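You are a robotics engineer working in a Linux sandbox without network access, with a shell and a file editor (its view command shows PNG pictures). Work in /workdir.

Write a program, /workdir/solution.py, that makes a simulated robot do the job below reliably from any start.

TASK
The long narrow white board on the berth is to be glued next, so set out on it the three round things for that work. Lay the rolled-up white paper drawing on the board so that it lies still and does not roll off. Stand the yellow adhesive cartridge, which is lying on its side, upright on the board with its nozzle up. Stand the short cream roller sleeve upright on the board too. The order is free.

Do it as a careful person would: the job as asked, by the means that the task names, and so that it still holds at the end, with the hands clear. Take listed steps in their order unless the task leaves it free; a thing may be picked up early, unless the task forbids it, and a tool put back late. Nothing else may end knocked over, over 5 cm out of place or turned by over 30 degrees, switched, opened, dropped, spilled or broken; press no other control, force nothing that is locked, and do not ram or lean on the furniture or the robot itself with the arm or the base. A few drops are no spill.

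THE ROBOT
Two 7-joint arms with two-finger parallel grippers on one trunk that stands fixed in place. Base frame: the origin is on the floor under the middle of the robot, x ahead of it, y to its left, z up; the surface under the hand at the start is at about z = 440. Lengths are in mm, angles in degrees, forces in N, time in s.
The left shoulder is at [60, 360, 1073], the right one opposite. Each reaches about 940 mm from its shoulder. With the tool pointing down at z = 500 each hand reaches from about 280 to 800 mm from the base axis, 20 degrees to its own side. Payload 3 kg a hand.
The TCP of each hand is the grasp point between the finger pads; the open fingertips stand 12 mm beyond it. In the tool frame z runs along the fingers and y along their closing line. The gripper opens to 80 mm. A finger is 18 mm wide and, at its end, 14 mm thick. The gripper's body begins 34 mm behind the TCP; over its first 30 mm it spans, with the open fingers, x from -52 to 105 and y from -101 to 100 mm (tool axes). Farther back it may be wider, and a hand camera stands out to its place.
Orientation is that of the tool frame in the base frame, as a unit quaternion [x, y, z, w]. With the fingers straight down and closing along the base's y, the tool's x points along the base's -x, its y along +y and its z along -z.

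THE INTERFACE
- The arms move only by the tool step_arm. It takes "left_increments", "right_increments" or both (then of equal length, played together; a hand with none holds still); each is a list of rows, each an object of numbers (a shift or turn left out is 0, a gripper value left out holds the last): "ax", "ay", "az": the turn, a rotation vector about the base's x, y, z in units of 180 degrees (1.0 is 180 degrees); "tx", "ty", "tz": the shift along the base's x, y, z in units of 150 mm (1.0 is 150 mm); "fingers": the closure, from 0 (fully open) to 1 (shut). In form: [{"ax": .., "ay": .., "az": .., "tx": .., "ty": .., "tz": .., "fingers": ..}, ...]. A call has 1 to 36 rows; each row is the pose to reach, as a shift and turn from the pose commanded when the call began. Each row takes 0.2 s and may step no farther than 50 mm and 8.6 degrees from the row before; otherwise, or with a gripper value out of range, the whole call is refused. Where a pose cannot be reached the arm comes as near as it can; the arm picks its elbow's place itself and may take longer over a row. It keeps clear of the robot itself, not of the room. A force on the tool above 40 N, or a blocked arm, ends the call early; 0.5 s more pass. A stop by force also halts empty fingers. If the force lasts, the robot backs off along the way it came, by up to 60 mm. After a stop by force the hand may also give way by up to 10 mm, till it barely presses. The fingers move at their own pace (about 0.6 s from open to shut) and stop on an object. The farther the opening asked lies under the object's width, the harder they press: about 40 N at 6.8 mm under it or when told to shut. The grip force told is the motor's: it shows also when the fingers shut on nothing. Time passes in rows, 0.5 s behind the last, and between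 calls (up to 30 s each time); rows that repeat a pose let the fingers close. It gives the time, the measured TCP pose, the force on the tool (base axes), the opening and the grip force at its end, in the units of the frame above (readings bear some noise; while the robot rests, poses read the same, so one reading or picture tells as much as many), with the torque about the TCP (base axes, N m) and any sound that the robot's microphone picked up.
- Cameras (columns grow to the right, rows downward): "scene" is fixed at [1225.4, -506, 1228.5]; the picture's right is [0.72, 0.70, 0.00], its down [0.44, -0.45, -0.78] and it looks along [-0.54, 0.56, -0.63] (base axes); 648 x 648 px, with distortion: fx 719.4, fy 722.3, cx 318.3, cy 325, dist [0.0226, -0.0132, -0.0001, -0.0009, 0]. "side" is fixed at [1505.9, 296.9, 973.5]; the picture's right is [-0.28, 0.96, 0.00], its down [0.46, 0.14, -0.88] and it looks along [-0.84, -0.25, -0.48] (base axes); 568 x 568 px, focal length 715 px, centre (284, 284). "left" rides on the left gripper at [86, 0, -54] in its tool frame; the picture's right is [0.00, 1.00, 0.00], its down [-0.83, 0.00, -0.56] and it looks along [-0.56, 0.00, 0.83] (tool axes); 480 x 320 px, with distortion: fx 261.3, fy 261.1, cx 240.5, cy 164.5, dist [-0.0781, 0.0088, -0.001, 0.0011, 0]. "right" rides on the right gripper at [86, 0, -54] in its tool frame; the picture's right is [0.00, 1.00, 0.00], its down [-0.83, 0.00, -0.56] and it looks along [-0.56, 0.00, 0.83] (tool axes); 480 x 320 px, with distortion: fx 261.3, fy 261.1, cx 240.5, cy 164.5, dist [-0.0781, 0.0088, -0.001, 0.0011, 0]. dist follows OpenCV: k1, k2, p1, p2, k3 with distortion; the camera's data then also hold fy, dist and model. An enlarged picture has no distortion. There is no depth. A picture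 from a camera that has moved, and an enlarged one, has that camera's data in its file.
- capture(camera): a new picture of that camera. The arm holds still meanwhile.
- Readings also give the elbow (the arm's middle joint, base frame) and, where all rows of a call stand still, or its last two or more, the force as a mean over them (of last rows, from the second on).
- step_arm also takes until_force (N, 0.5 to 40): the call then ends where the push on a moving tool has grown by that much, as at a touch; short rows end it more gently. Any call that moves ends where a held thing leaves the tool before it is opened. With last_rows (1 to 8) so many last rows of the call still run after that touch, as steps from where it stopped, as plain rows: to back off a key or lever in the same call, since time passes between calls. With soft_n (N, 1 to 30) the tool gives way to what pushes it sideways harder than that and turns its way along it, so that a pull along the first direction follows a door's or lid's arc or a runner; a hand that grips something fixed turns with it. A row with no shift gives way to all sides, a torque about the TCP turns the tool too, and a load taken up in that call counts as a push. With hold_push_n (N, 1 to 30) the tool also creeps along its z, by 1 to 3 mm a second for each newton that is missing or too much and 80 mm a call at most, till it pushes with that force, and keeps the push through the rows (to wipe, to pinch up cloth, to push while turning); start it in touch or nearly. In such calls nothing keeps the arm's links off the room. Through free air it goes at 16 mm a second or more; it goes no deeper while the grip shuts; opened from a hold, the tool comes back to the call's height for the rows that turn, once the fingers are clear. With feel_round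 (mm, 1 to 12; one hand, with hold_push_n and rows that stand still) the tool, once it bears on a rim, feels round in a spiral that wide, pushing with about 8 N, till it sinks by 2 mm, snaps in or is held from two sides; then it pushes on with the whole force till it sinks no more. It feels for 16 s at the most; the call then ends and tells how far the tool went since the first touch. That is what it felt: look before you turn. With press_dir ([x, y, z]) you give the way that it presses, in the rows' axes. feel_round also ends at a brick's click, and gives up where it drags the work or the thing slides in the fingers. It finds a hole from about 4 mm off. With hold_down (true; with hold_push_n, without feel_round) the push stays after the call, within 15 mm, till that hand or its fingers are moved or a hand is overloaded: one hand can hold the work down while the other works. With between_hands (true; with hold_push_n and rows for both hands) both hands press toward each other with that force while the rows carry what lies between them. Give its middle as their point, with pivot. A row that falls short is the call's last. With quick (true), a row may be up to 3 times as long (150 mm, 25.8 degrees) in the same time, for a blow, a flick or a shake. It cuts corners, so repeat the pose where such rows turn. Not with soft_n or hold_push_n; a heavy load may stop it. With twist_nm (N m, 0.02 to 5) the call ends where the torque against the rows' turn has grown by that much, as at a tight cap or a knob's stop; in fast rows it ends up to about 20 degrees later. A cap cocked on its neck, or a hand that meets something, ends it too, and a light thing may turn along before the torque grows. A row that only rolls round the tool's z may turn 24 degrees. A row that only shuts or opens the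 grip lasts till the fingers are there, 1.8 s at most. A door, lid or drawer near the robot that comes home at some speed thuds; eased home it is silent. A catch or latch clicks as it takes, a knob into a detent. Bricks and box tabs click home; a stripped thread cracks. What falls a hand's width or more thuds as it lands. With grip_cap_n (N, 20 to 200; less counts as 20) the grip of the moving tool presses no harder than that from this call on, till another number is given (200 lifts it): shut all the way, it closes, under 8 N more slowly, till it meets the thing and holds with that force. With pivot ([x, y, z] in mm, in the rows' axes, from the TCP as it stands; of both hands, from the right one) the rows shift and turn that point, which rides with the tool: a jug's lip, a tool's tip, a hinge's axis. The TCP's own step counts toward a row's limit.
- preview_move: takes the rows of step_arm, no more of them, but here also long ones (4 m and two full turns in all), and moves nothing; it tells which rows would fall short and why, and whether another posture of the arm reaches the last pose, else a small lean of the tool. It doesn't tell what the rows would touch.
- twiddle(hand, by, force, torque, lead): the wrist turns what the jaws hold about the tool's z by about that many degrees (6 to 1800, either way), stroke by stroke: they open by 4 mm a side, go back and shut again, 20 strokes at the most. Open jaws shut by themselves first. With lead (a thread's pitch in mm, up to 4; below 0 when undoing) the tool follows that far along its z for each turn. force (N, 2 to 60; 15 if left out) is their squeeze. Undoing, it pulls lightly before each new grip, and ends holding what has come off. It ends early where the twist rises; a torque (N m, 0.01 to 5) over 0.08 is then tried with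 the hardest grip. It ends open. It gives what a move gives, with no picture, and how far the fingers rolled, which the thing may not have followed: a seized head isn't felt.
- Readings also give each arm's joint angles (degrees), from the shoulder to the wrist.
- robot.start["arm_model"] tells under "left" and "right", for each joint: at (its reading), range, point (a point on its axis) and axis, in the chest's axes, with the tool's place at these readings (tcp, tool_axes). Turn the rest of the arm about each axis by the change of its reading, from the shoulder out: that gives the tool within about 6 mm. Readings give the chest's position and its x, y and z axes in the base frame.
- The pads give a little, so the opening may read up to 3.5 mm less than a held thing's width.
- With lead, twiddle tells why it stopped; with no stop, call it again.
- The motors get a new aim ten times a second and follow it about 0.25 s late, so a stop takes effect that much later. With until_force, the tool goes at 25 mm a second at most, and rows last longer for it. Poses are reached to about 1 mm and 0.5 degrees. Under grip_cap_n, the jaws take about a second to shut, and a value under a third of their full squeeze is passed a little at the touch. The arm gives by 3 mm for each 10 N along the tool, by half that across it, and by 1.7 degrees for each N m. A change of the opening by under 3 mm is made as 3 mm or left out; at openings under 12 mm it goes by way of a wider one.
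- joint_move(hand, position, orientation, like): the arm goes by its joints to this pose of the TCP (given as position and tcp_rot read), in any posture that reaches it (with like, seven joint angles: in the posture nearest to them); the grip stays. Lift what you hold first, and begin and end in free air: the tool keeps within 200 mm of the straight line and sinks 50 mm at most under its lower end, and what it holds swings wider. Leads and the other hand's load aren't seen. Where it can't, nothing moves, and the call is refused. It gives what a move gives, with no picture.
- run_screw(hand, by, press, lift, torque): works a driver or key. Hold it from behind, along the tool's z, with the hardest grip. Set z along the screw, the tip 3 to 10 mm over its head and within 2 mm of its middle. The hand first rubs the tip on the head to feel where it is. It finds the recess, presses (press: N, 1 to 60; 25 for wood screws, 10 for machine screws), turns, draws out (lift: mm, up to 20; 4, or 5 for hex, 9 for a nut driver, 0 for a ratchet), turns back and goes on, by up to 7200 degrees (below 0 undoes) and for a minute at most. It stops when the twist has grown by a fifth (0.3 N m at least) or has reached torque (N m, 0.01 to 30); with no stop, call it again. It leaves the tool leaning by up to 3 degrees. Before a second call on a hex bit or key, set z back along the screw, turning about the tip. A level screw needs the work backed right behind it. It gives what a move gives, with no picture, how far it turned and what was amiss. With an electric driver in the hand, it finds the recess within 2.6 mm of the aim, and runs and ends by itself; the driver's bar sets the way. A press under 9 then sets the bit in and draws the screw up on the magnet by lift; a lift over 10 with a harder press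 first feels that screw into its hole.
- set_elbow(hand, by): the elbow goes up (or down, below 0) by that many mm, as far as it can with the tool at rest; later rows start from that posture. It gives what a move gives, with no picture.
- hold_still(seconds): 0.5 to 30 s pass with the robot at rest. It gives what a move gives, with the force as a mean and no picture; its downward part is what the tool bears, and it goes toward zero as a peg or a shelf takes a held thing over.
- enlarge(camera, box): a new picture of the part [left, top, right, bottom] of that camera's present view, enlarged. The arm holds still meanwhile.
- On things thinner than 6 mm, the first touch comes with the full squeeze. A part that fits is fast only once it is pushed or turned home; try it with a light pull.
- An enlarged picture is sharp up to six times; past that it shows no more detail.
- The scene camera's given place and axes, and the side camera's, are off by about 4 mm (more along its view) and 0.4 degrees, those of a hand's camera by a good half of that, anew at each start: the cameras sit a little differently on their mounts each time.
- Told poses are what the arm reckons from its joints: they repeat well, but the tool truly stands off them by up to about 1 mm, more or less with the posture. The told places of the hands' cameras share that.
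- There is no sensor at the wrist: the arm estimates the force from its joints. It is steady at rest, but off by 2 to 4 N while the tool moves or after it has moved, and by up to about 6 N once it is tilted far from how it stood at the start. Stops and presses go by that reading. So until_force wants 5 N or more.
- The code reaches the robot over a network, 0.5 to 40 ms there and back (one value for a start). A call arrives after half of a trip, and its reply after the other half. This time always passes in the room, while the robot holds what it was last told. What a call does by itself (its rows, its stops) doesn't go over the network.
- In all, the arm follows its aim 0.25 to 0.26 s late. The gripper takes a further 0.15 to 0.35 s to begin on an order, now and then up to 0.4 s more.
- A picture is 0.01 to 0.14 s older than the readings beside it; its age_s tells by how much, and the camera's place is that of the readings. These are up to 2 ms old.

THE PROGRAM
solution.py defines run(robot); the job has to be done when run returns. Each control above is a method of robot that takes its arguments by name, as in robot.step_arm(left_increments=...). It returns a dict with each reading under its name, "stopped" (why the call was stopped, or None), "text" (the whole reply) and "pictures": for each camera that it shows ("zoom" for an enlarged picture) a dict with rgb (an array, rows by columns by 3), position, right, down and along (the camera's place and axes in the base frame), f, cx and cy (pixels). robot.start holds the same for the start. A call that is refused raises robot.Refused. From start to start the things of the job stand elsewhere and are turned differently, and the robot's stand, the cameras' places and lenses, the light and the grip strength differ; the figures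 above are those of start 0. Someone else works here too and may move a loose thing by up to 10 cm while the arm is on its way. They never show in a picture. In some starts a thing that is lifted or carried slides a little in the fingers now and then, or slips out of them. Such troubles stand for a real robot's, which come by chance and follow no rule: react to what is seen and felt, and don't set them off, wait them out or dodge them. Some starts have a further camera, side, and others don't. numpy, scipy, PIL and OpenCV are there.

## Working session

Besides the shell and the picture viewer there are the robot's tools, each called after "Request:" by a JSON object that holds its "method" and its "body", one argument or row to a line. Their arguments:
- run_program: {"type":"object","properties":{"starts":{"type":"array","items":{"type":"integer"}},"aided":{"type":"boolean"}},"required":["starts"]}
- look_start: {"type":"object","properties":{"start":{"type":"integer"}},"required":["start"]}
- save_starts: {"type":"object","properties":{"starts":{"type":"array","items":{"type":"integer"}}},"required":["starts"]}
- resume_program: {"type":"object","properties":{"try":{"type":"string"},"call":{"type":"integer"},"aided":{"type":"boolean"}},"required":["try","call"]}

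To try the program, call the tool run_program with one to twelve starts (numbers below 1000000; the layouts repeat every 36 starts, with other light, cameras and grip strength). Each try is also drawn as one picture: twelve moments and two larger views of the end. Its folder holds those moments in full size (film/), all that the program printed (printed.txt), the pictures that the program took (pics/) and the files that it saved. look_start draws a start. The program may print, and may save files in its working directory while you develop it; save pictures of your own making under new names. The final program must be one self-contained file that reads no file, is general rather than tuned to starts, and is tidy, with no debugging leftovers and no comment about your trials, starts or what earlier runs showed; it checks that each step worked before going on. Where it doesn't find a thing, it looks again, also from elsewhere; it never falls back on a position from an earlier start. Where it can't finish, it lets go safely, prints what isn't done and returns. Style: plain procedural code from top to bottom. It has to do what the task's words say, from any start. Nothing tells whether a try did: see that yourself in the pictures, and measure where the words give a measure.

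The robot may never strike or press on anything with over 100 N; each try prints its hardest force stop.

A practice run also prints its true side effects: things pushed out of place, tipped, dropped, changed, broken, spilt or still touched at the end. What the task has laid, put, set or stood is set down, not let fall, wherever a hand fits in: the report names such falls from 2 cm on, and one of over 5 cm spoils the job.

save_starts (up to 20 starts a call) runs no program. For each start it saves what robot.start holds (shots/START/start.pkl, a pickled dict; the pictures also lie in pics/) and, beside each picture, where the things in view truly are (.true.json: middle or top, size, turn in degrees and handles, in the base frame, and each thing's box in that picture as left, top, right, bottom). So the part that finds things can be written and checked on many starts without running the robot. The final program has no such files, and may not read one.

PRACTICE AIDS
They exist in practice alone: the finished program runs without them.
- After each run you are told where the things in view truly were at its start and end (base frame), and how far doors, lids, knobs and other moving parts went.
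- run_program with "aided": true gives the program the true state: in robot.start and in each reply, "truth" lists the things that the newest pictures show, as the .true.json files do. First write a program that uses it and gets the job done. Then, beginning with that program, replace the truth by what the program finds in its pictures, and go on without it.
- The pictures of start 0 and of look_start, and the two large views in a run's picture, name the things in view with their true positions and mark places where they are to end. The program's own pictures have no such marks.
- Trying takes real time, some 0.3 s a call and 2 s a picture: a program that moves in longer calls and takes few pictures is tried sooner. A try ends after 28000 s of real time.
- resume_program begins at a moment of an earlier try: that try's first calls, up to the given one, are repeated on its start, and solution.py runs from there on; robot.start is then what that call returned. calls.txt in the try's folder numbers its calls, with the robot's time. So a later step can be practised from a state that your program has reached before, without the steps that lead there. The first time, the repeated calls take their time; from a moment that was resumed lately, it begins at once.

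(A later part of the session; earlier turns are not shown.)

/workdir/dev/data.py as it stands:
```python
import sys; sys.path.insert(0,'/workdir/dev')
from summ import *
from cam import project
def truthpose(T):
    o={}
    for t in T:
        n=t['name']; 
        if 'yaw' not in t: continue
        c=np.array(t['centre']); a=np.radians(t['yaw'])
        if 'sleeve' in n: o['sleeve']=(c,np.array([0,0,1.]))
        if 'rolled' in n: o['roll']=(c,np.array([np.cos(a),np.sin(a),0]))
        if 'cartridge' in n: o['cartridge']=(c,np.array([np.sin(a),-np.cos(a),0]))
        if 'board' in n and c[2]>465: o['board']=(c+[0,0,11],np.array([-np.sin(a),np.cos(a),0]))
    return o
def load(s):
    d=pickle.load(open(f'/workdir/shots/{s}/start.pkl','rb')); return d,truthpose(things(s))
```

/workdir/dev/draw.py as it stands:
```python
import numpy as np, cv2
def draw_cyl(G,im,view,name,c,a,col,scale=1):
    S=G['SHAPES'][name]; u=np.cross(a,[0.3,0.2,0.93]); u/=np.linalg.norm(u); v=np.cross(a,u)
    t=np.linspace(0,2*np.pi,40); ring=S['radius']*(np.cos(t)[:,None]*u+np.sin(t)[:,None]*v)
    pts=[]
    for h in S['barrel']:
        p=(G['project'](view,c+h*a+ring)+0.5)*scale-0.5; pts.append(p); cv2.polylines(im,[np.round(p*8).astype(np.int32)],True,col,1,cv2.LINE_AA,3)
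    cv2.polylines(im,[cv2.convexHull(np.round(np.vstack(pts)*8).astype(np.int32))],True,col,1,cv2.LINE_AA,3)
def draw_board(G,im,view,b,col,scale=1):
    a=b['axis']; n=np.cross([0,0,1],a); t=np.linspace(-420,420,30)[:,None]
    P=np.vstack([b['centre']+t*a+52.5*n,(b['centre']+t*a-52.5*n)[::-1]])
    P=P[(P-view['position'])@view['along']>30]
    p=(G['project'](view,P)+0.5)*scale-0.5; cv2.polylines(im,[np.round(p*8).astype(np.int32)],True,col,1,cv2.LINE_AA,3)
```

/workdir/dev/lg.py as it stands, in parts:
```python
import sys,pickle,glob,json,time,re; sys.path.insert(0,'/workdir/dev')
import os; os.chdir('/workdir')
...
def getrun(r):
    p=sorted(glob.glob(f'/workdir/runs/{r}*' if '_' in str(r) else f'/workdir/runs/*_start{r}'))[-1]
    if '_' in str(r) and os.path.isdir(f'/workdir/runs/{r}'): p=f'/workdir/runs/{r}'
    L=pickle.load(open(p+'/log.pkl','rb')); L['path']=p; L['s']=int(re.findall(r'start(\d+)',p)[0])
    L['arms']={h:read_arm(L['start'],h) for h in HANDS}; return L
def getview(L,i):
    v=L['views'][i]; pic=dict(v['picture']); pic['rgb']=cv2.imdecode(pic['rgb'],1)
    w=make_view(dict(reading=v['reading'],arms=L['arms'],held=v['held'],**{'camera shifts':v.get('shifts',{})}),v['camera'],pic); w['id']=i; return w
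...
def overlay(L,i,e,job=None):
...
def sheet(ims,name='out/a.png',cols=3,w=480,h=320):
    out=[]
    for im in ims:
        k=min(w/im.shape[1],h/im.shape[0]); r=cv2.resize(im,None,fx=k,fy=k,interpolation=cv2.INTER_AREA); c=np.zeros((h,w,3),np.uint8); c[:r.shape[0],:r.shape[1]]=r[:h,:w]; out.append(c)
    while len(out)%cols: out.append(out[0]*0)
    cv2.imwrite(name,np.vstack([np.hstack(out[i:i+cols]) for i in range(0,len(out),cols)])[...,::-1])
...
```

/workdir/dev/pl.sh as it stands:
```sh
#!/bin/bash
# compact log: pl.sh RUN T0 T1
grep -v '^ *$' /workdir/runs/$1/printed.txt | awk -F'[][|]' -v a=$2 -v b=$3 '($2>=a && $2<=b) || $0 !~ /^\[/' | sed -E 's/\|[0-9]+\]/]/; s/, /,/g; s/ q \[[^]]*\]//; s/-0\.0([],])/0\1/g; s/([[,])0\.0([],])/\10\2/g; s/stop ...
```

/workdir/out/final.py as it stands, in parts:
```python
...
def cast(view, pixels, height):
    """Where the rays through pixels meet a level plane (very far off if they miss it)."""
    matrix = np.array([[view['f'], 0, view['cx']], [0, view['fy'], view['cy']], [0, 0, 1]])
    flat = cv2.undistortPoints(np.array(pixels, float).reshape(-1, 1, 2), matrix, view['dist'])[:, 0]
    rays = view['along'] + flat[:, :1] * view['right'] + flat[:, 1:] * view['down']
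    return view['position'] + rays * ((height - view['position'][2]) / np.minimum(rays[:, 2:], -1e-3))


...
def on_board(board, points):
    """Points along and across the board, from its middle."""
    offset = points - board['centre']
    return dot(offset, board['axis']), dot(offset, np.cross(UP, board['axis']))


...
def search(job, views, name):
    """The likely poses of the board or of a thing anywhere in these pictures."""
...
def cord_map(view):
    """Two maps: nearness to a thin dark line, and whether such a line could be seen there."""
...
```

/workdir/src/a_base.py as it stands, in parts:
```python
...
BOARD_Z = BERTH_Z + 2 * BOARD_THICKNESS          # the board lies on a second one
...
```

```bash
cd /workdir; dev/pl.sh 039_start380 80 400 130 | grep -v "route" | awk '!/loc slee/' | head -150
```

```text
[80] send r 3 [323,140,567] z [0,0.0,-1.0] e0 w 58.1 g 0 F [0,-3,-4] 
[82] send r 6 [323,140,637] z [0,0.0,-1.0] e0 w 58.1 g 0 F [1,0,-1] 
[84] loc roll v14 _ [512,-264,470] ax[-0.87,0.48,-0.13] m0.73 
[84] loc cart v14 _ [488,-29,464] ax[-0.95,0.31,0] m0.87 
[84] grasps cartridge [('r',1.92,[-15,0,2],[0,0,-1.0],[-1.0,0.3,0]),('r',2.52,[15,0,2],[0,0,-1.0],[1.0,-0.3,0])]
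[94] send r 8 [474,-24,596] z [0,0,-1.0] e1 w 69.1 g 0 F [2,-1,-1] 
[94] loc cart v18 _ [487,-29,464] ax[-0.95,0.31,0] m0.86 
[96] send r 6 [472,-25,526] z [0,0.0,-1.0] e1 w 69.1 g 0 F [0,-1,-2] 
[96] loc cart v19 _ [488,-29,464] ax[-0.95,0.31,0] m0.83 
[100] send r 13 [474,-24,466] z [0,0,-1.0] e0 w 69.1 g 0 F [0,0,-2] 
[101] send r 3 [474,-24,466] z [0,0,-1.0] e0 w 46.3 g 25 F [0,0,-2] 
[103] send r 6 [473,-24,502] z [0,0,-1.0] e4 w 28.6 g 0 F [0,-2,-1] STOP6: the held thing left the tool; the commanded pose is now
[106] send r 3 [473,-24,501] z [0,0,-1.0] e0 w 69.3 g 0 F [-1,-2,-1] 
[107] send r 6 [473,-24,571] z [0,0,-1.0] e0 w 69.3 g 0 F [0,0,-2] 
[109] loc roll v20 _ [507,-263,467] ax[-0.86,0.49,-0.1] m0.63 
[109] loc cart v20 _ [488,-28,464] ax[-0.95,0.31,0] m0.88 
[109] grasps cartridge [('r',1.9,[-15,0,2],[0,0,-1.0],[-0.9,0.3,0]),('r',2.55,[15,0,2],[0,0,-1.0],[0.9,-0.3,0])]
[116] send r 1 [473,-24,595] z [0,0,-1.0] e1 w 69.3 g 0 F [2,-1,-2] 
[116] loc cart v24 _ [488,-27,464] ax[-0.95,0.31,0] m0.86 
[119] send r 6 [474,-23,526] z [0,0,-1.0] e1 w 69.3 g 0 F [1,-1,-1] 
[119] loc cart v25 _ [489,-28,464] ax[-0.95,0.31,0] m0.83 
[122] send r 13 [474,-24,466] z [0,0,-1.0] e0 w 69.3 g 0 F [0,-1,-1] 
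[124] send r 3 [474,-24,466] z [0,0,-1.0] e0 w 46.3 g 26 F [0,0,-1] 
[125] send r 6 [474,-23,505] z [0,0,-1.0] e1 w 46.3 g 26 F [0,-1,-5] 
[125] hold [26] m0.52 [-18.7,0,5.1] ang 90.5
[125] placings [(1.39,-386,[-0.5,0.9,0],[0,0,1.0]),(3.23,-386,[-0.9,0.5,0],[0,0,1.0])]
[132] send r 21 [270,93,659] z [-0.5,0.9,0] e1 w 46.3 g 26 F [-1,-1,-1] 
[132] hold [27] m0.60 [-15.0,0,1.6] ang 90.8
[134] send r 4 [266,96,629] z [-0.5,0.9,0] e1 w 46.3 g 26 F [0,-1,-1] 
[136] send r 12 [267,96,620] z [-0.5,0.9,0] e19 w 46.3 g 26 F [0,0,-1] STOP6: force
[137] send r 8 [268,96,620] z [-0.5,0.9,0] e19 w 46.3 g 26 F [0,0,-1] STOP2: force
[137] hold [30] m0.64 [-18.1,0,1.1] ang 90.5
[139] send r 3 [267,96,619] z [-0.5,0.9,0] e1 w 52.4 g 0 F [0,-1,2] 
[140] send r 3 [267,96,619] z [-0.5,0.9,0] e0 w 69.3 g 0 F [0,-1,2] 
[142] send r 6 [302,36,620] z [-0.5,0.9,0] e1 w 69.3 g 0 F [-1,0,2] 
[144] loc roll v31 _ [511,-264,470] ax[-0.87,0.47,-0.13] m0.75 
[144] loc cart v31 ^ [268,95,600] ax[0,0.0,1.0] m0.75 
[155] send r 15 [421,-140,950] z [-0.2,0,-1.0] e1 w 69.3 g 0 F [0,0,0] 
[156] grasps roll [('r',3.25,[20,0,2],[0.1,-0.1,-1.0],[0.9,-0.5,0.1]),('r',3.54,[0,0,2],[0,0,-1.0],[-0.9,0.5,0])]
[165] send r 22 [478,-246,598] z [0.1,-0.1,-1.0] e0 w 54.4 g 0 F [-1,-1,0] 
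[165] loc roll v35 _ [506,-262,457] ax[-0.88,0.47,-0.01] m0.68 
[167] send r 7 [488,-252,519] z [0,0,-1.0] e1 w 54.4 g 0 F [2,-3,-1] 
[167] loc roll v36 _ [505,-262,468] ax[-0.87,0.48,-0.12] m0.57 
[171] send r 15 [488,-252,467] z [0.1,-0.1,-1.0] e1 w 54.4 g 0 F [-1,-2,1] 
[173] send r 3 [488,-252,467] z [0.1,-0.1,-1.0] e0 w 30.6 g 18 F [0,-2,1] 
[180] send r 22 [558,-222,556] z [0,0.5,-0.9] e1 w 30.4 g 17 F [0,-1,0] 
[184] send r 22 [730,-44,579] z [0.2,0.5,-0.9] e1 w 30.4 g 18 F [-1,-1,-1] 
[186] shed True [557,-290,474] [0.46,0.89,0]
[186] placings [(2.62,-216,[0,0,-1.0],[-1.0,-0.1,0]),(4.33,-216,[0,0.2,-1.0],[1.0,0.1,0])]
[193] send r 23 [457,100,542] z [0,0.0,-1.0] e0 w 30.4 g 18 F [0,-1,-2] 
[195] send r 3 [458,100,520] z [0,0,-1.0] e1 w 30.4 g 18 F [1,-1,2] 
[197] send r 14 [457,99,509] z [0,0,-1.0] e21 w 30.2 g 17 F [1,-4,0] STOP8: force
[198] send r 9 [457,99,508] z [0,0,-1.0] e20 w 30.2 g 17 F [1,-4,0] STOP3: force
[200] send r 3 [457,100,507] z [0,0,-1.0] e1 w 37.4 g 0 F [0,-2,0] 
[202] send r 3 [457,100,506] z [0,0,-1.0] e1 w 54.4 g 0 F [1,-1,0] 
[203] send r 6 [457,99,577] z [0,0,-1.0] e1 w 54.4 g 0 F [0,-2,-1] 
[205] loc roll v39 _ [421,-171,466] ax[-0.94,0.32,0.1] m0.66 
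[205] loc cart v39 ^ [265,97,600] ax[0,0.0,1.0] m0.66 
[205] grasps roll [('r',3.12,[40,0,2],[-0.1,0,-1.0],[-0.9,0.3,0.1]),('r',3.7,[40,0,2],[-0.1,-0.1,-1.0],[0.9,-0.3,-0.1])]
[216] send r 10 [471,-188,594] z [-0.1,0,-1.0] e0 w 54.4 g 0 F [-1,-1,-1] 
[216] loc roll v43 _ [411,-170,460] ax[-0.96,0.26,-0.04] m0.53 
[218] send r 7 [447,-180,524] z [0,0,-1.0] e0 w 54.4 g 0 F [0,-1,-1] 
[218] loc roll v44 _ [416,-169,460] ax[-0.95,0.32,0.03] m0.50 
[222] send r 15 [454,-182,460] z [0,0,-1.0] e0 w 54.4 g 0 F [0,-1,-1] 
[225] send r 3 [453,-182,460] z [0,0,-1.0] e0 w 30.2 g 18 F [1,-1,0] 
[226] send r 6 [453,-182,501] z [0,0,-1.0] e1 w 30.2 g 18 F [0,0,-1] 
[226] placings [(2.99,-216,[0,0,-1.0],[-1.0,-0.1,0])]
[231] send r 14 [477,101,541] z [0,0,-1.0] e1 w 30.2 g 18 F [1,-2,-1] 
[234] send r 4 [477,101,520] z [0,0.0,-1.0] e0 w 30.2 g 18 F [0,-3,0] 
[236] send r 13 [477,101,507] z [0,0.0,-1.0] e19 w 30.2 g 18 F [-2,-3,2] STOP8: force
[237] send r 8 [478,101,507] z [0,0.0,-1.0] e19 w 30.2 g 18 F [0,-3,4] STOP2: force
[238] send r 3 [478,101,507] z [0,0.0,-1.0] e1 w 37.3 g 0 F [0,-2,2] 
[240] send r 3 [478,101,507] z [0,0.0,-1.0] e0 w 54.2 g 0 F [0,-2,2] 
[241] send r 6 [477,101,577] z [0,0,-1.0] e1 w 54.2 g 0 F [0,1,0] 
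[243] loc roll v47 _ [388,27,467] ax[0.98,-0.15,0.11] m0.72 
[243] loc cart v47 ^ [260,111,600] ax[0,0.0,1.0] m0.66 
[243] grasps roll [('r',3.03,[40,0,2],[0.1,0.2,-1.0],[-1.0,0.2,-0.1]),('l',3.1,[40,0,2],[0.2,0.3,-0.9],[-1.0,0.2,-0.1])]
[253] send r 5 [409,1,601] z [0.1,0.2,-1.0] e1 w 54.2 g 0 F [0,-2,-1] 
[253] loc roll v51 _ [389,31,467] ax[0.98,-0.16,0.11] m0.55 
[255] send r 6 [421,14,531] z [0.1,0.2,-1.0] e1 w 54.2 g 0 F [-1,-2,-1] 
[255] loc roll v52 _ [384,29,473] ax[0.97,-0.17,0.16] m0.50 
[258] send r 13 [422,21,482] z [0.2,0.1,-1.0] e0 w 54.2 g 0 F [2,0,1] 
[260] send r 3 [423,21,482] z [0.2,0.1,-1.0] e0 w 30.2 g 18 F [1,0,1] 
[262] send r 6 [422,22,522] z [0.2,0.1,-1.0] e1 w 30.2 g 17 F [1,-2,0] 
[262] placings [(2.93,-226,[0,0,-1.0],[-1.0,-0.1,0])]
[265] send r 8 [467,100,542] z [0,0,-1.0] e1 w 30.2 g 17 F [0,-3,-2] 
[267] send r 3 [467,101,520] z [0,0,-1.0] e1 w 30.2 g 17 F [-1,-1,1] 
[268] send r 13 [467,101,516] z [0,0,-1.0] e28 w 30.2 g 18 F [0,0,1] STOP4: force
[270] send r 12 [466,101,515] z [0,0,-1.0] e27 w 30.2 g 17 F [1,1,0] STOP3: force
[271] send r 3 [466,101,514] z [0,0,-1.0] e1 w 37.3 g 0 F [1,1,-1] 
[272] send r 3 [466,101,514] z [0,0,-1.0] e0 w 54.2 g 0 F [1,1,-1] 
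[274] send r 6 [466,100,584] z [0,0,-1.0] e1 w 54.2 g 0 F [0,-2,-1] 
[276] loc roll v55 _ [426,-13,462] ax[0.96,-0.28,0.06] m0.69 
[276] loc cart v55 ^ [260,111,600] ax[0,0.0,1.0] m0.65 
[286] send r 15 [419,-140,950] z [-0.2,0,-1.0] e1 w 54.2 g 0 F [0,0,-1] 
[288] grasps roll [('r',2.86,[20,0,2],[0.1,0,-1.0],[-1.0,0.3,-0.1]),('l',2.95,[40,0,2],[0.1,0.2,-1.0],[-1.0,0.3,-0.1])]
[294] send r 12 [438,-16,595] z [0.1,0,-1.0] e1 w 54.2 g 0 F [1,-2,0] 
[294] loc roll v59 _ [422,-10,462] ax[0.97,-0.25,0.06] m0.72 
[296] send r 6 [438,-14,526] z [0.1,0,-1.0] e1 w 54.2 g 0 F [2,-2,0] 
[296] loc roll v60 _ [424,-9,463] ax[0.96,-0.26,0.06] m0.65 
[299] send r 13 [443,-14,466] z [0.1,0,-1.0] e0 w 54.2 g 0 F [0,-1,0] 
[301] send r 3 [443,-14,466] z [0.1,0,-1.0] e0 w 30.4 g 17 F [0,-1,0] 
[303] send r 6 [443,-14,506] z [0.1,0,-1.0] e0 w 30.4 g 18 F [1,-2,0] 
[303] placings [(2.78,-216,[0,0,-1.0],[-1.0,-0.1,0]),(3.81,-216,[0,0.0,-1.0],[1.0,0.1,0])]
[306] send r 7 [458,99,542] z [0,0,-1.0] e1 w 30.4 g 18 F [1,-2,0] 
[308] send r 4 [457,100,520] z [0,0,-1.0] e0 w 30.4 g 18 F [0,-2,2] 
[310] send r 13 [456,99,512] z [0,0.0,-1.0] e24 w 30.2 g 17 F [0,-4,1] STOP5: force
[311] send r 10 [456,100,512] z [0,0.0,-1.0] e24 w 30.2 g 18 F [-1,-4,0] STOP3: force
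[312] send r 3 [456,100,512] z [0,0.0,-1.0] e0 w 37.3 g 0 F [0,-3,-1] 
[314] send r 3 [456,100,512] z [0,0.0,-1.0] e0 w 54.4 g 0 F [0,-3,0] 
[316] send r 6 [456,100,582] z [0,0.0,-1.0] e0 w 54.4 g 0 F [1,-3,0] 
[318] loc roll v63 _ [426,-20,460] ax[0.95,-0.32,0.03] m0.69 
[318] loc cart v63 ^ [260,112,600] ax[0,0.0,1.0] m0.68 
[318] grasps roll [('r',2.85,[20,0,2],[0,0,-1.0],[-0.9,0.3,0]),('l',2.89,[40,0,2],[0,0,-1.0],[-0.9,0.3,0])]
[329] send r 5 [440,-25,592] z [0,0,-1.0] e0 w 54.4 g 0 F [-1,-1,-1] 
[329] loc roll v67 _ [424,-18,459] ax[0.95,-0.3,0.03] m0.75 
[331] send r 6 [441,-23,522] z [0,0,-1.0] e0 w 54.4 g 0 F [1,-3,-1] 
[331] loc roll v68 _ [425,-18,461] ax[0.94,-0.34,0.05] m0.62 
[334] send r 13 [445,-25,464] z [0,0,-1.0] e1 w 54.4 g 0 F [0,-1,0] 
[336] send r 3 [444,-25,464] z [0,0,-1.0] e1 w 30.4 g 18 F [-1,-1,0] 
[338] send r 6 [444,-25,504] z [0,0,-1.0] e0 w 30.4 g 16 F [1,-2,0] 
[338] placings [(2.77,-216,[0,0,-1.0],[-1.0,-0.1,0]),(3.96,-216,[0,0.2,-1.0],[1.0,0.1,0])]
[341] send r 8 [457,100,542] z [0,0.0,-1.0] e0 w 30.4 g 17 F [1,-2,-1] 
[343] send r 3 [457,100,520] z [0,0,-1.0] e1 w 30.2 g 17 F [1,0,0] 
[345] send r 14 [456,100,507] z [0,0,-1.0] e19 w 30.2 g 17 F [2,-1,2] STOP8: force
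[346] send r 8 [457,100,506] z [0,0,-1.0] e18 w 30.2 g 17 F [2,-1,1] STOP3: force
[348] send r 3 [457,100,506] z [0,0,-1.0] e0 w 37.3 g 0 F [2,-1,1] 
[350] send r 3 [457,100,506] z [0,0,-1.0] e0 w 54.4 g 0 F [2,-1,1] 
[351] send r 6 [457,100,575] z [0,0,-1.0] e0 w 54.4 g 0 F [2,-1,-2] 
[353] loc roll v71 _ [435,97,500] ax[1.0,0.05,0] m0.59 
[353] loc cart v71 ^ [260,112,600] ax[0,0.0,1.0] m0.68 
[363] send r 14 [420,-140,950] z [-0.2,0,-1.0] e1 w 54.4 g 0 F [0,-2,0] 
[369] send r 15 [468,-122,504] z [0,0,-1.0] e0 w 0.0 g 11 F [0,0,1] 
[372] send r 17 [467,-122,454] z [0,0.0,-1.0] e0 w 0.0 g 12 F [-1,1,0] 
[377] send r 18 [554,-116,454] z [0,0.0,-1.0] e1 w 0.0 g 11 F [1,-1,0] 
[380] send r 17 [637,-110,454] z [0,0.0,-1.0] e0 w 0.0 g 12 F [-1,-1,-2] 
[383] send r 10 [586,-113,515] z [0,0,-1.0] e1 w 79.9 g 0 F [1,0,-3] 
[389] send r 15 [420,-141,949] z [-0.2,0,-1.0] e1 w 79.9 g 0 F [0,-3,-1] 
[391] loc roll v75 _ [437,97,500] ax[1.0,0.05,0] m0.63 
[391] loc cart v75 ^ [258,113,600] ax[0,0.0,1.0] m0.70 
All three are set out.
```

```bash
cd /workdir; for s in 387 395 394; do echo == $s; grep -E "stock|BOARD|cord|hold|placings|STOP|stopped" runs/039_start$s/printed.txt | cut -c1-140; tail -5 runs/039_start$s/printed.txt | cut -c1-120 | grep locate; done
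```

```text
== 387
[5|53] BOARD board_ [648, 86, 484] ax[1.0, 0.07, 0.0] m0.67
[5|66] stock True board_ [648, 86, 484] ax[1.0, 0.07, 0.0] m0.67
[5|72] cord [[425, -593, 443], [609, -150, 443], [584, 97, 591]] {}
[23|127] BOARD board_ [648, 90, 484] ax[1.0, 0.06, -0.0] m0.74
[23|134] stock True board_ [648, 90, 484] ax[1.0, 0.06, -0.0] m0.74
[23|141] BOARD board_ [648, 90, 484] ax[1.0, 0.06, -0.0] m0.74
[23|154] stock True board_ [648, 90, 484] ax[1.0, 0.06, -0.0] m0.74
[23|158] cord [[424, -586, 443], [610, -144, 443], [578, 105, 587]] {'scene': [-3, 0, 1], 'side': [3, 4, -2]}
[57|254] placings [(0.71, -206, [-0.0, -0.0, -1.0], [-1.0, -0.1, 0.0]), (0.9, -206, [0.0, 0.0, -1.0], [1.0, 0.1, 0.0])]
[68|299]  send r 14 [464, 56, 504] z [0.0, 0.0, -1.0] e16 q [52, 77, -4, 90, 19, 13, 30] w 30.4 g 20 F [2, 0, 1] stopped in row 9 (right han
[69|302]  send r 7 [465, 56, 504] z [0.0, 0.0, -1.0] e16 q [52, 77, -4, 90, 18, 14, 30] w 30.4 g 21 F [2, 1, 0] stopped in row 2 (right hand
[98|378] placings [(1.76, -316, [-0.1, 0.2, -1.0], [0.5, -0.9, -0.2]), (1.79, -316, [-0.1, -0.1, -1.0], [0.6, 0.8, -0.2])]
[112|430]  send r 16 [331, 98, 566] z [-0.1, 0.1, -1.0] e14 q [40, 65, 11, 111, -31, 2, -45] w 20.7 g 21 F [0, 0, 1] stopped in row 12 (righ
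[138|500] hold [28] m0.18 [-15.0, 0.0, 2.0] ang 90.0
[138|500] placings [(0.9, -386, [-0.5, 0.9, 0.0], [0.0, -0.0, 1.0]), (2.85, -386, [0.0, 1.0, 0.0], [0.0, -0.0, 1.0])]
[144|519] hold [29] m0.01 [-15.0, 0.0, 2.0] ang 90.0
[148|532]  send r 11 [265, 53, 621] z [-0.5, 0.9, 0.0] e20 q [-10, 88, 37, 113, 56, 49, 6] w 47.5 g 21 F [-1, 6, -4] stopped in row 5 (right
[149|534]  send r 8 [265, 53, 621] z [-0.5, 0.9, 0.0] e20 q [-10, 88, 37, 113, 56, 49, 6] w 47.5 g 21 F [-1, 5, -5] stopped in row 2 (right 
[149|535] hold [32] m0.00 [-15.0, 0.0, 2.0] ang 90.0
[169|593] locate roll [37, 38, 39, 40] roll_ [444, 56, 505] ax[1.0, 0.03, -0.05] m0.60 
[169|594] locate sleeve [37, 38, 39, 40] sleeve^ [327, 105, 534] ax[0.0, 0.0, 1.0] m0.72 
[169|595] locate cartridge [37, 38, 39, 40] cartridge^ [255, 78, 600] ax[0.0, 0.0, 1.0] m0.71 
== 395
[6|53] BOARD board_ [655, 135, 484] ax[1.0, 0.08, 0.0] m0.54
[6|69] stock True board_ [655, 135, 484] ax[1.0, 0.08, 0.0] m0.54
[6|74] cord [[444, -500, 443], [607, -49, 443], [578, 170, 625]] {}
[27|137] BOARD board_ [649, 132, 484] ax[1.0, 0.07, 0.0] m0.58
[27|153] stock True board_ [649, 132, 484] ax[1.0, 0.07, 0.0] m0.58
[27|159] BOARD board_ [649, 132, 484] ax[1.0, 0.08, 0.0] m0.58
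[27|169] stock True board_ [649, 132, 484] ax[1.0, 0.08, 0.0] m0.58
[27|172] cord [[436, -526, 443], [606, -77, 443], [577, 156, 608]] {'scene': [-1, -1, -1], 'side': [-4, -1, -1]}
[65|268] placings [(0.76, -206, [-0.0, 0.0, -1.0], [-1.0, -0.1, 0.0]), (0.93, -206, [0.0, -0.0, -1.0], [1.0, 0.1, 0.0])]
[76|314]  send r 14 [466, 95, 503] z [-0.0, 0.0, -1.0] e15 q [58, 80, -8, 82, 25, 20, 28] w 30.2 g 19 F [0, 1, 1] stopped in row 10 (right h
[108|400] placings [(0.9, -316, [-0.2, 0.0, -1.0], [-1.0, 0.0, 0.2]), (0.94, -316, [-0.2, 0.1, -1.0], [-0.9, 0.5, 0.2])]
[121|446]  send r 16 [332, 135, 566] z [-0.2, 0.0, -1.0] e14 q [63, 65, -2, 99, 28, 22, 36] w 20.9 g 19 F [0, -1, 1] stopped in row 12 (righ
[147|512]  send r 6 [482, -30, 505] z [0.1, 0.2, -1.0] e0 q [33, 75, 9, 102, 35, -5, 18] w 37.4 g 0 F [0, 1, 0] stopped in row 6 (right hand
[176|576] hold [34] m0.47 [-16.1, 0.0, 6.9] ang 91.6
[176|576] placings [(0.7, -386, [-0.5, 0.9, -0.0], [-0.0, 0.0, 1.0]), (2.55, -376, [0.0, 1.0, -0.0], [0.0, 0.0, 1.0])]
[182|592] hold [35] m0.32 [-13.8, 0.0, 8.0] ang 94.4
[186|605]  send r 11 [268, 85, 615] z [-0.5, 0.9, -0.1] e15 q [4, 81, 32, 110, 72, 53, 2] w 46.8 g 35 F [-2, 1, -2] stopped in row 7 (right 
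[186|606] hold [38] m0.47 [-13.8, 0.0, 7.6] ang 94.3
[208|655] locate roll [43, 44, 45, 46] roll_ [449, 89, 500] ax[-1.0, -0.08, -0.0] m0.64 
[208|656] locate sleeve [43, 44, 45, 46] sleeve^ [332, 133, 534] ax[0.0, 0.0, 1.0] m0.75 
[208|657] locate cartridge [43, 44, 45, 46] cartridge^ [273, 83, 600] ax[0.0, 0.0, 1.0] m0.50 
== 394
[6|26] BOARD board_ [653, 133, 484] ax[1.0, 0.07, 0.0] m0.61
[6|31] stock True board_ [653, 133, 484] ax[1.0, 0.07, 0.0] m0.61
[6|32] cord [[431, -539, 443], [629, -102, 443], [591, 133, 604]] {}
[27|97] BOARD board_ [650, 135, 484] ax[1.0, 0.08, -0.0] m0.65
[27|105] stock True board_ [650, 135, 484] ax[1.0, 0.08, -0.0] m0.65
[27|110] BOARD board_ [650, 135, 484] ax[1.0, 0.07, 0.0] m0.68
[27|125] stock True board_ [650, 135, 484] ax[1.0, 0.07, 0.0] m0.68
[27|130] cord [[431, -543, 443], [632, -107, 443], [590, 129, 603]] {'scene': [0, -3, -3], 'side': [-2, -2, 3]}
[67|240] placings [(0.5, -196, [-0.2, -0.0, -1.0], [-1.0, -0.1, 0.2]), (0.7, -196, [0.2, 0.0, -1.0], [1.0, 0.1, 0.2])]
[78|290]  send r 13 [477, 100, 503] z [-0.2, -0.0, -1.0] e15 q [49, 82, -2, 72, 17, 33, 30] w 30.4 g 18 F [1, 0, 2] stopped in row 9 (right 
[111|405] placings [(0.59, -306, [-0.0, 0.0, -1.0], [-1.0, 0.0, 0.0]), (0.63, -306, [-0.0, 0.0, -1.0], [-0.9, 0.5, 0.0])]
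[123|446]  send r 16 [343, 141, 567] z [-0.0, 0.0, -1.0] e15 q [68, 66, -6, 101, 21, 14, 46] w 21.4 g 18 F [2, 0, 1] stopped in row 12 (righ
[148|518] hold [28] m0.53 [-16.2, 0.0, 8.8] ang 93.6
[148|518] placings [(0.36, -376, [-0.5, 0.9, -0.1], [-0.0, 0.1, 1.0]), (1.8, -366, [0.0, 1.0, -0.1], [0.0, 0.1, 1.0])]
[154|537] hold [29] m0.61 [-13.5, 0.0, 5.6] ang 93.9
[158|553]  send r 12 [278, 92, 616] z [-0.5, 0.9, -0.1] e16 q [-2, 86, 37, 109, 63, 48, 6] w 47.4 g 24 F [0, 1, -3] stopped in row 7 (right 
[159|555]  send r 7 [278, 92, 616] z [-0.5, 0.9, -0.1] e16 q [-2, 86, 37, 109, 63, 48, 6] w 47.4 g 24 F [0, 1, -3] stopped in row 2 (right h
[159|556] hold [32] m0.47 [-13.9, 0.0, 1.1] ang 90.0
[179|612] locate roll [37, 38, 39, 40] roll_ [457, 90, 500] ax[1.0, 0.08, -0.0] m0.62 
[179|613] locate sleeve [37, 38, 39, 40] sleeve^ [340, 142, 534] ax[0.0, 0.0, 1.0] m0.70 
[179|614] locate cartridge [37, 38, 39, 40] cartridge^ [282, 84, 600] ax[0.0, 0.0, 1.0] m0.67 
```

```bash
cd /workdir; sed -n 1,200p dev/lg.py | tail -32; python3 dev/lg.py 039_start380:35,36,39,40,43,44,47,48,55,63,71,75
```

```text
def getview(L,i):
    v=L['views'][i]; pic=dict(v['picture']); pic['rgb']=cv2.imdecode(pic['rgb'],1)
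    w=make_view(dict(reading=v['reading'],arms=L['arms'],held=v['held'],**{'camera shifts':v.get('shifts',{})}),v['camera'],pic); w['id']=i; return w
def getjob(L,e,i=None):
    i=e['views'][0] if i is None else i
    b=e['board']; b=b and dict(b,axis=b['axis']*np.sign(b['axis']@b['centre']))
    return dict(reading=L['views'][i]['reading'],arms=L['arms'],board=b,things=dict(e['things']),held=e['held'],prospects={})
def truth(L): return load(L['s']%36)[1]
def overlay(L,i,e,job=None):
    v=getview(L,i); im=v['rgb'].copy(); G=globals()
    if e.get('board'): draw.draw_board(G,im,v,e['board'],(0,200,255))
    for p in e['things'].values(): draw.draw_cyl(G,im,v,p['name'],p['centre'],p['axis'],(255,0,0))
    if e.get('held') and e.get('hand'):
        p,F=pose_of(dict(reading=L['views'][i]['reading']),e['hand']); h=e['held']; draw.draw_cyl(G,im,v,h['name'],p+F@h['centre'],F@h['axis'],(0,255,0))
    if e.get('cord') is not None and len(e['cord']):
        for p in project(v,e['cord'][::4]): cv2.circle(im,(int(p[0]),int(p[1])),1,(255,0,255),-1)
    cv2.putText(im,f"{L['s']}:{i} {e['kind']}",(5,20),0,0.6,(255,0,0),2)
    return im
def sheet(ims,name='out/a.png',cols=3,w=480,h=320):
    out=[]
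    for im in ims:
        k=min(w/im.shape[1],h/im.shape[0]); r=cv2.resize(im,None,fx=k,fy=k,interpolation=cv2.INTER_AREA); c=np.zeros((h,w,3),np.uint8); c[:r.shape[0],:r.shape[1]]=r[:h,:w]; out.append(c)
    while len(out)%cols: out.append(out[0]*0)
    cv2.imwrite(name,np.vstack([np.hstack(out[i:i+cols]) for i in range(0,len(out),cols)])[...,::-1])
if __name__=='__main__':
    ims=[]
    for arg in sys.argv[1:]:
        r,ids=arg.split(':'); L=getrun(r)
        for i in map(int,ids.split(',')):
            es=[e for e in L['events'] if i in e['views']]
            ims.append(overlay(L,i,es[-1] if es else dict(kind='',things={})))
    sheet(ims)
```

View /workdir/out/a.png

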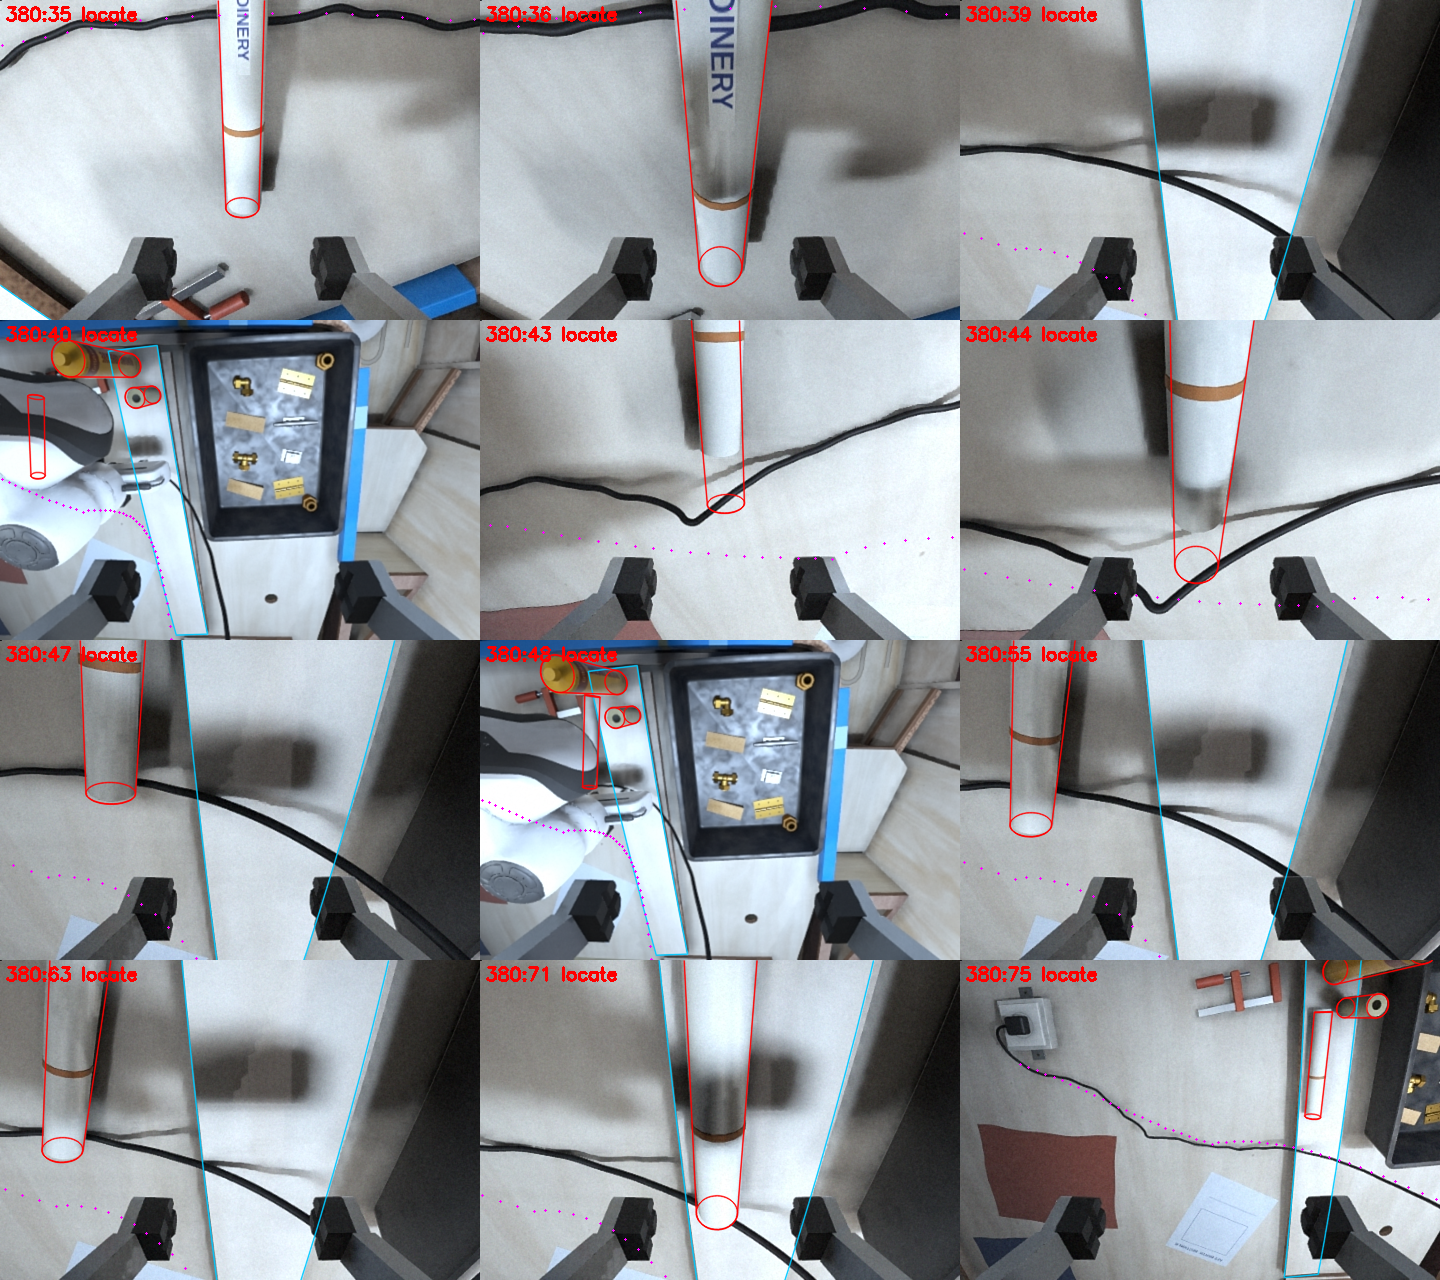

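```bash
cd /workdir; cat > dev/t_cross.py <<'E'
import sys,re; sys.path.insert(0,'/workdir/dev')
from lg import *
ims=[]
for f in sorted(glob.glob('/workdir/runs/03[1-59]_start*/printed.txt'))+sorted(glob.glob('/workdir/runs/0[4-9]?_start*/printed.txt')):
    T=open(f).read()
    if 'shed True' not in T or len(sys.argv)>1 and not any(a in f for a in sys.argv[1:]): continue
    run=f.split('/')[-2]; rest=T[T.index('shed True'):]
    m=re.search(r'locate roll \[(\d+)',rest); i=int(m.group(1))
    zs=re.findall(r'send \w \d+ \[\d+, -?\d+, (\d+)\].*stopped',rest[:m.start()]); sp=re.search(r'placings \[\([\d.]+, (-?\d+)',rest)
    L=getrun(run); e=[e for e in L['events'] if i in e['views']][0]; v=getview(L,i); b=e['board']
    line=cord_map(v)[1]; P=cast(v,np.argwhere(line)[:,::-1],BOARD_Z) if line.any() else np.zeros((0,3))
    al,ac=on_board(b,P); s=(ac>-75)&(ac<-45)&(al>-260)&(al<50)
    c=e['cord']; a0,c0=on_board(b,c); k=np.argmin(np.abs(c0+52))
    print(run,'spot',sp and sp.group(1),'stop z',zs,'cord at edge',np.round(np.median(al[s])) if s.any() else None,s.sum(),'was',round(a0[k]),round(c[k,2]))
    ims.append(overlay(L,i,e))
sheet(ims,cols=5,w=288,h=192)
E
python3 dev/t_cross.py
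```

```text
031_start161 spot -186 stop z ['502'] cord at edge -89.0 257 was -58 511
031_start162 spot -186 stop z ['497'] cord at edge -63.0 184 was -52 531
031_start164 spot -186 stop z ['502'] cord at edge -25.0 231 was -44 545
031_start180 spot -186 stop z ['503'] cord at edge 31.0 179 was -50 549
031_start195 spot -186 stop z ['503'] cord at edge -130.0 173 was -54 532
032_start148 spot -216 stop z ['502'] cord at edge -191.0 1 was -66 510
032_start152 spot -216 stop z ['500'] cord at edge 16.0 70 was -57 546
032_start167 spot -106 stop z [] cord at edge -90.0 66 was -61 551
032_start197 spot -216 stop z ['509', '506', '505'] cord at edge -114.0 154 was -62 526
032_start209 spot -206 stop z ['499'] cord at edge -112.0 162 was -45 538
032_start231 spot -216 stop z ['498'] cord at edge -109.0 334 was -52 537
033_start184 spot -226 stop z ['505', '505'] cord at edge None 0 was -66 532
033_start188 spot -226 stop z ['510', '509'] cord at edge 36.0 111 was -66 535
033_start203 spot -216 stop z ['501'] cord at edge 15.0 97 was -55 553
033_start216 spot -216 stop z ['499'] cord at edge -119.0 370 was -57 532
033_start233 spot -216 stop z ['513', '513'] cord at edge -127.0 148 was -57 497
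033_start267 spot -206 stop z ['506', '502'] cord at edge -109.0 101 was -53 542
034_start149 spot -216 stop z ['502'] cord at edge None 0 was -55 542
034_start151 spot -226 stop z ['505', '505'] cord at edge -32.0 212 was -69 513
035_start362 spot -216 stop z ['502'] cord at edge 12.0 141 was -60 526
035_start378 spot -216 stop z ['503'] cord at edge -81.0 165 was -67 516
035_start380 spot -216 stop z ['500'] cord at edge -151.0 197 was -52 540
039_start380 spot -216 stop z ['509', '508'] cord at edge -178.0 180 was -52 543
039_start389 spot -216 stop z ['500'] cord at edge -95.0 309 was -50 537
```

View /workdir/out/a.png

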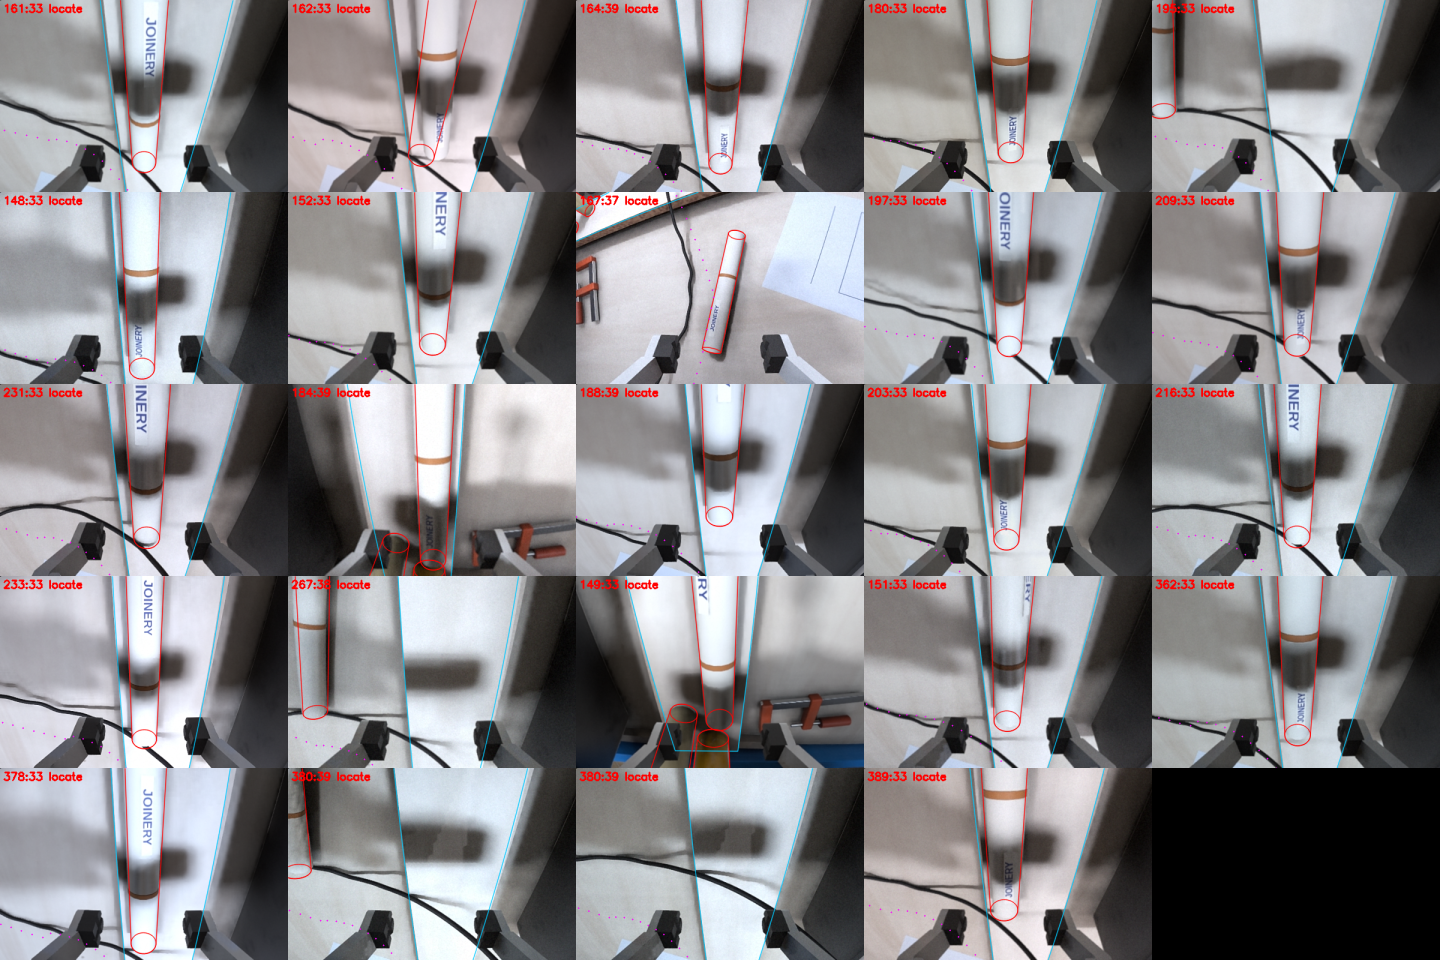

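```bash
cd /workdir && ls && ls src dev runs | head -120 && wc -l src/*.py && cp -r src out/src_039
```

```text
__pycache__
build.sh
dev
out
pics
runs
shots
solution.py
src
start0
dev:
base_exp.py
cam.py
data.py
draw.py
edit.py
exp1.py
exp2.py
exp3.py
exp4.py
exp5.py
exp6.py
exp_head.py
film.py
holdset.py
hook.py
kin_test.py
lg.py
mkresume.py
mkshed.py
mock.py
mockall.sh
mode_survey.py
pl.sh
sheets.py
summ.py
t_board.py
t_break.py
t_c1.py
t_c17.py
t_c2.py
t_c3.py
t_c4.py
t_caps.py
t_caps2.py
t_caps3.py
t_cart.py
t_caught.py
t_clue.py
t_col.py
t_cord.py
t_cord2.py
t_cr2.py
t_crop.py
t_cross.py
t_flip.py
t_gap.py
t_hold.py
t_hold2.py
t_lay.py
t_line.py
t_nud.py
t_pros.py
t_push.py
t_r9.py
t_rail.py
t_room.py
t_route.py
t_see.py
t_short.py
t_skew.py
t_spots.py
t_spots2.py
t_survey.py
t_trail.py
t_wall.py

runs:
002_start1
005_start0
006_start17
006_start49
006_start9
007_start16
008_start1
009_start0
009_start11
009_start13
009_start14
009_start17
009_start32
009_start34
009_start43
009_start7
009_start9
010_start0
010_start13
010_start17
010_start43
011_start0
011_start13
011_start17
011_start43
012_start17
013_start17
016_start40
016_start45
016_start53
016_start54
017_start72
017_start80
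017_start87
017_start92
017_start95
018_start87
019_start87
020_start87
021_start80
022_start108
022_start112
022_start116
022_start121
022_start123
022_start131
023_start123
024_start108
025_start110
025_start113
025_start117
025_start120
  164 src/a_base.py
  395 src/b_see.py
  189 src/c_room.py
  290 src/d_plan.py
  520 src/e_act.py
 1558 total
```

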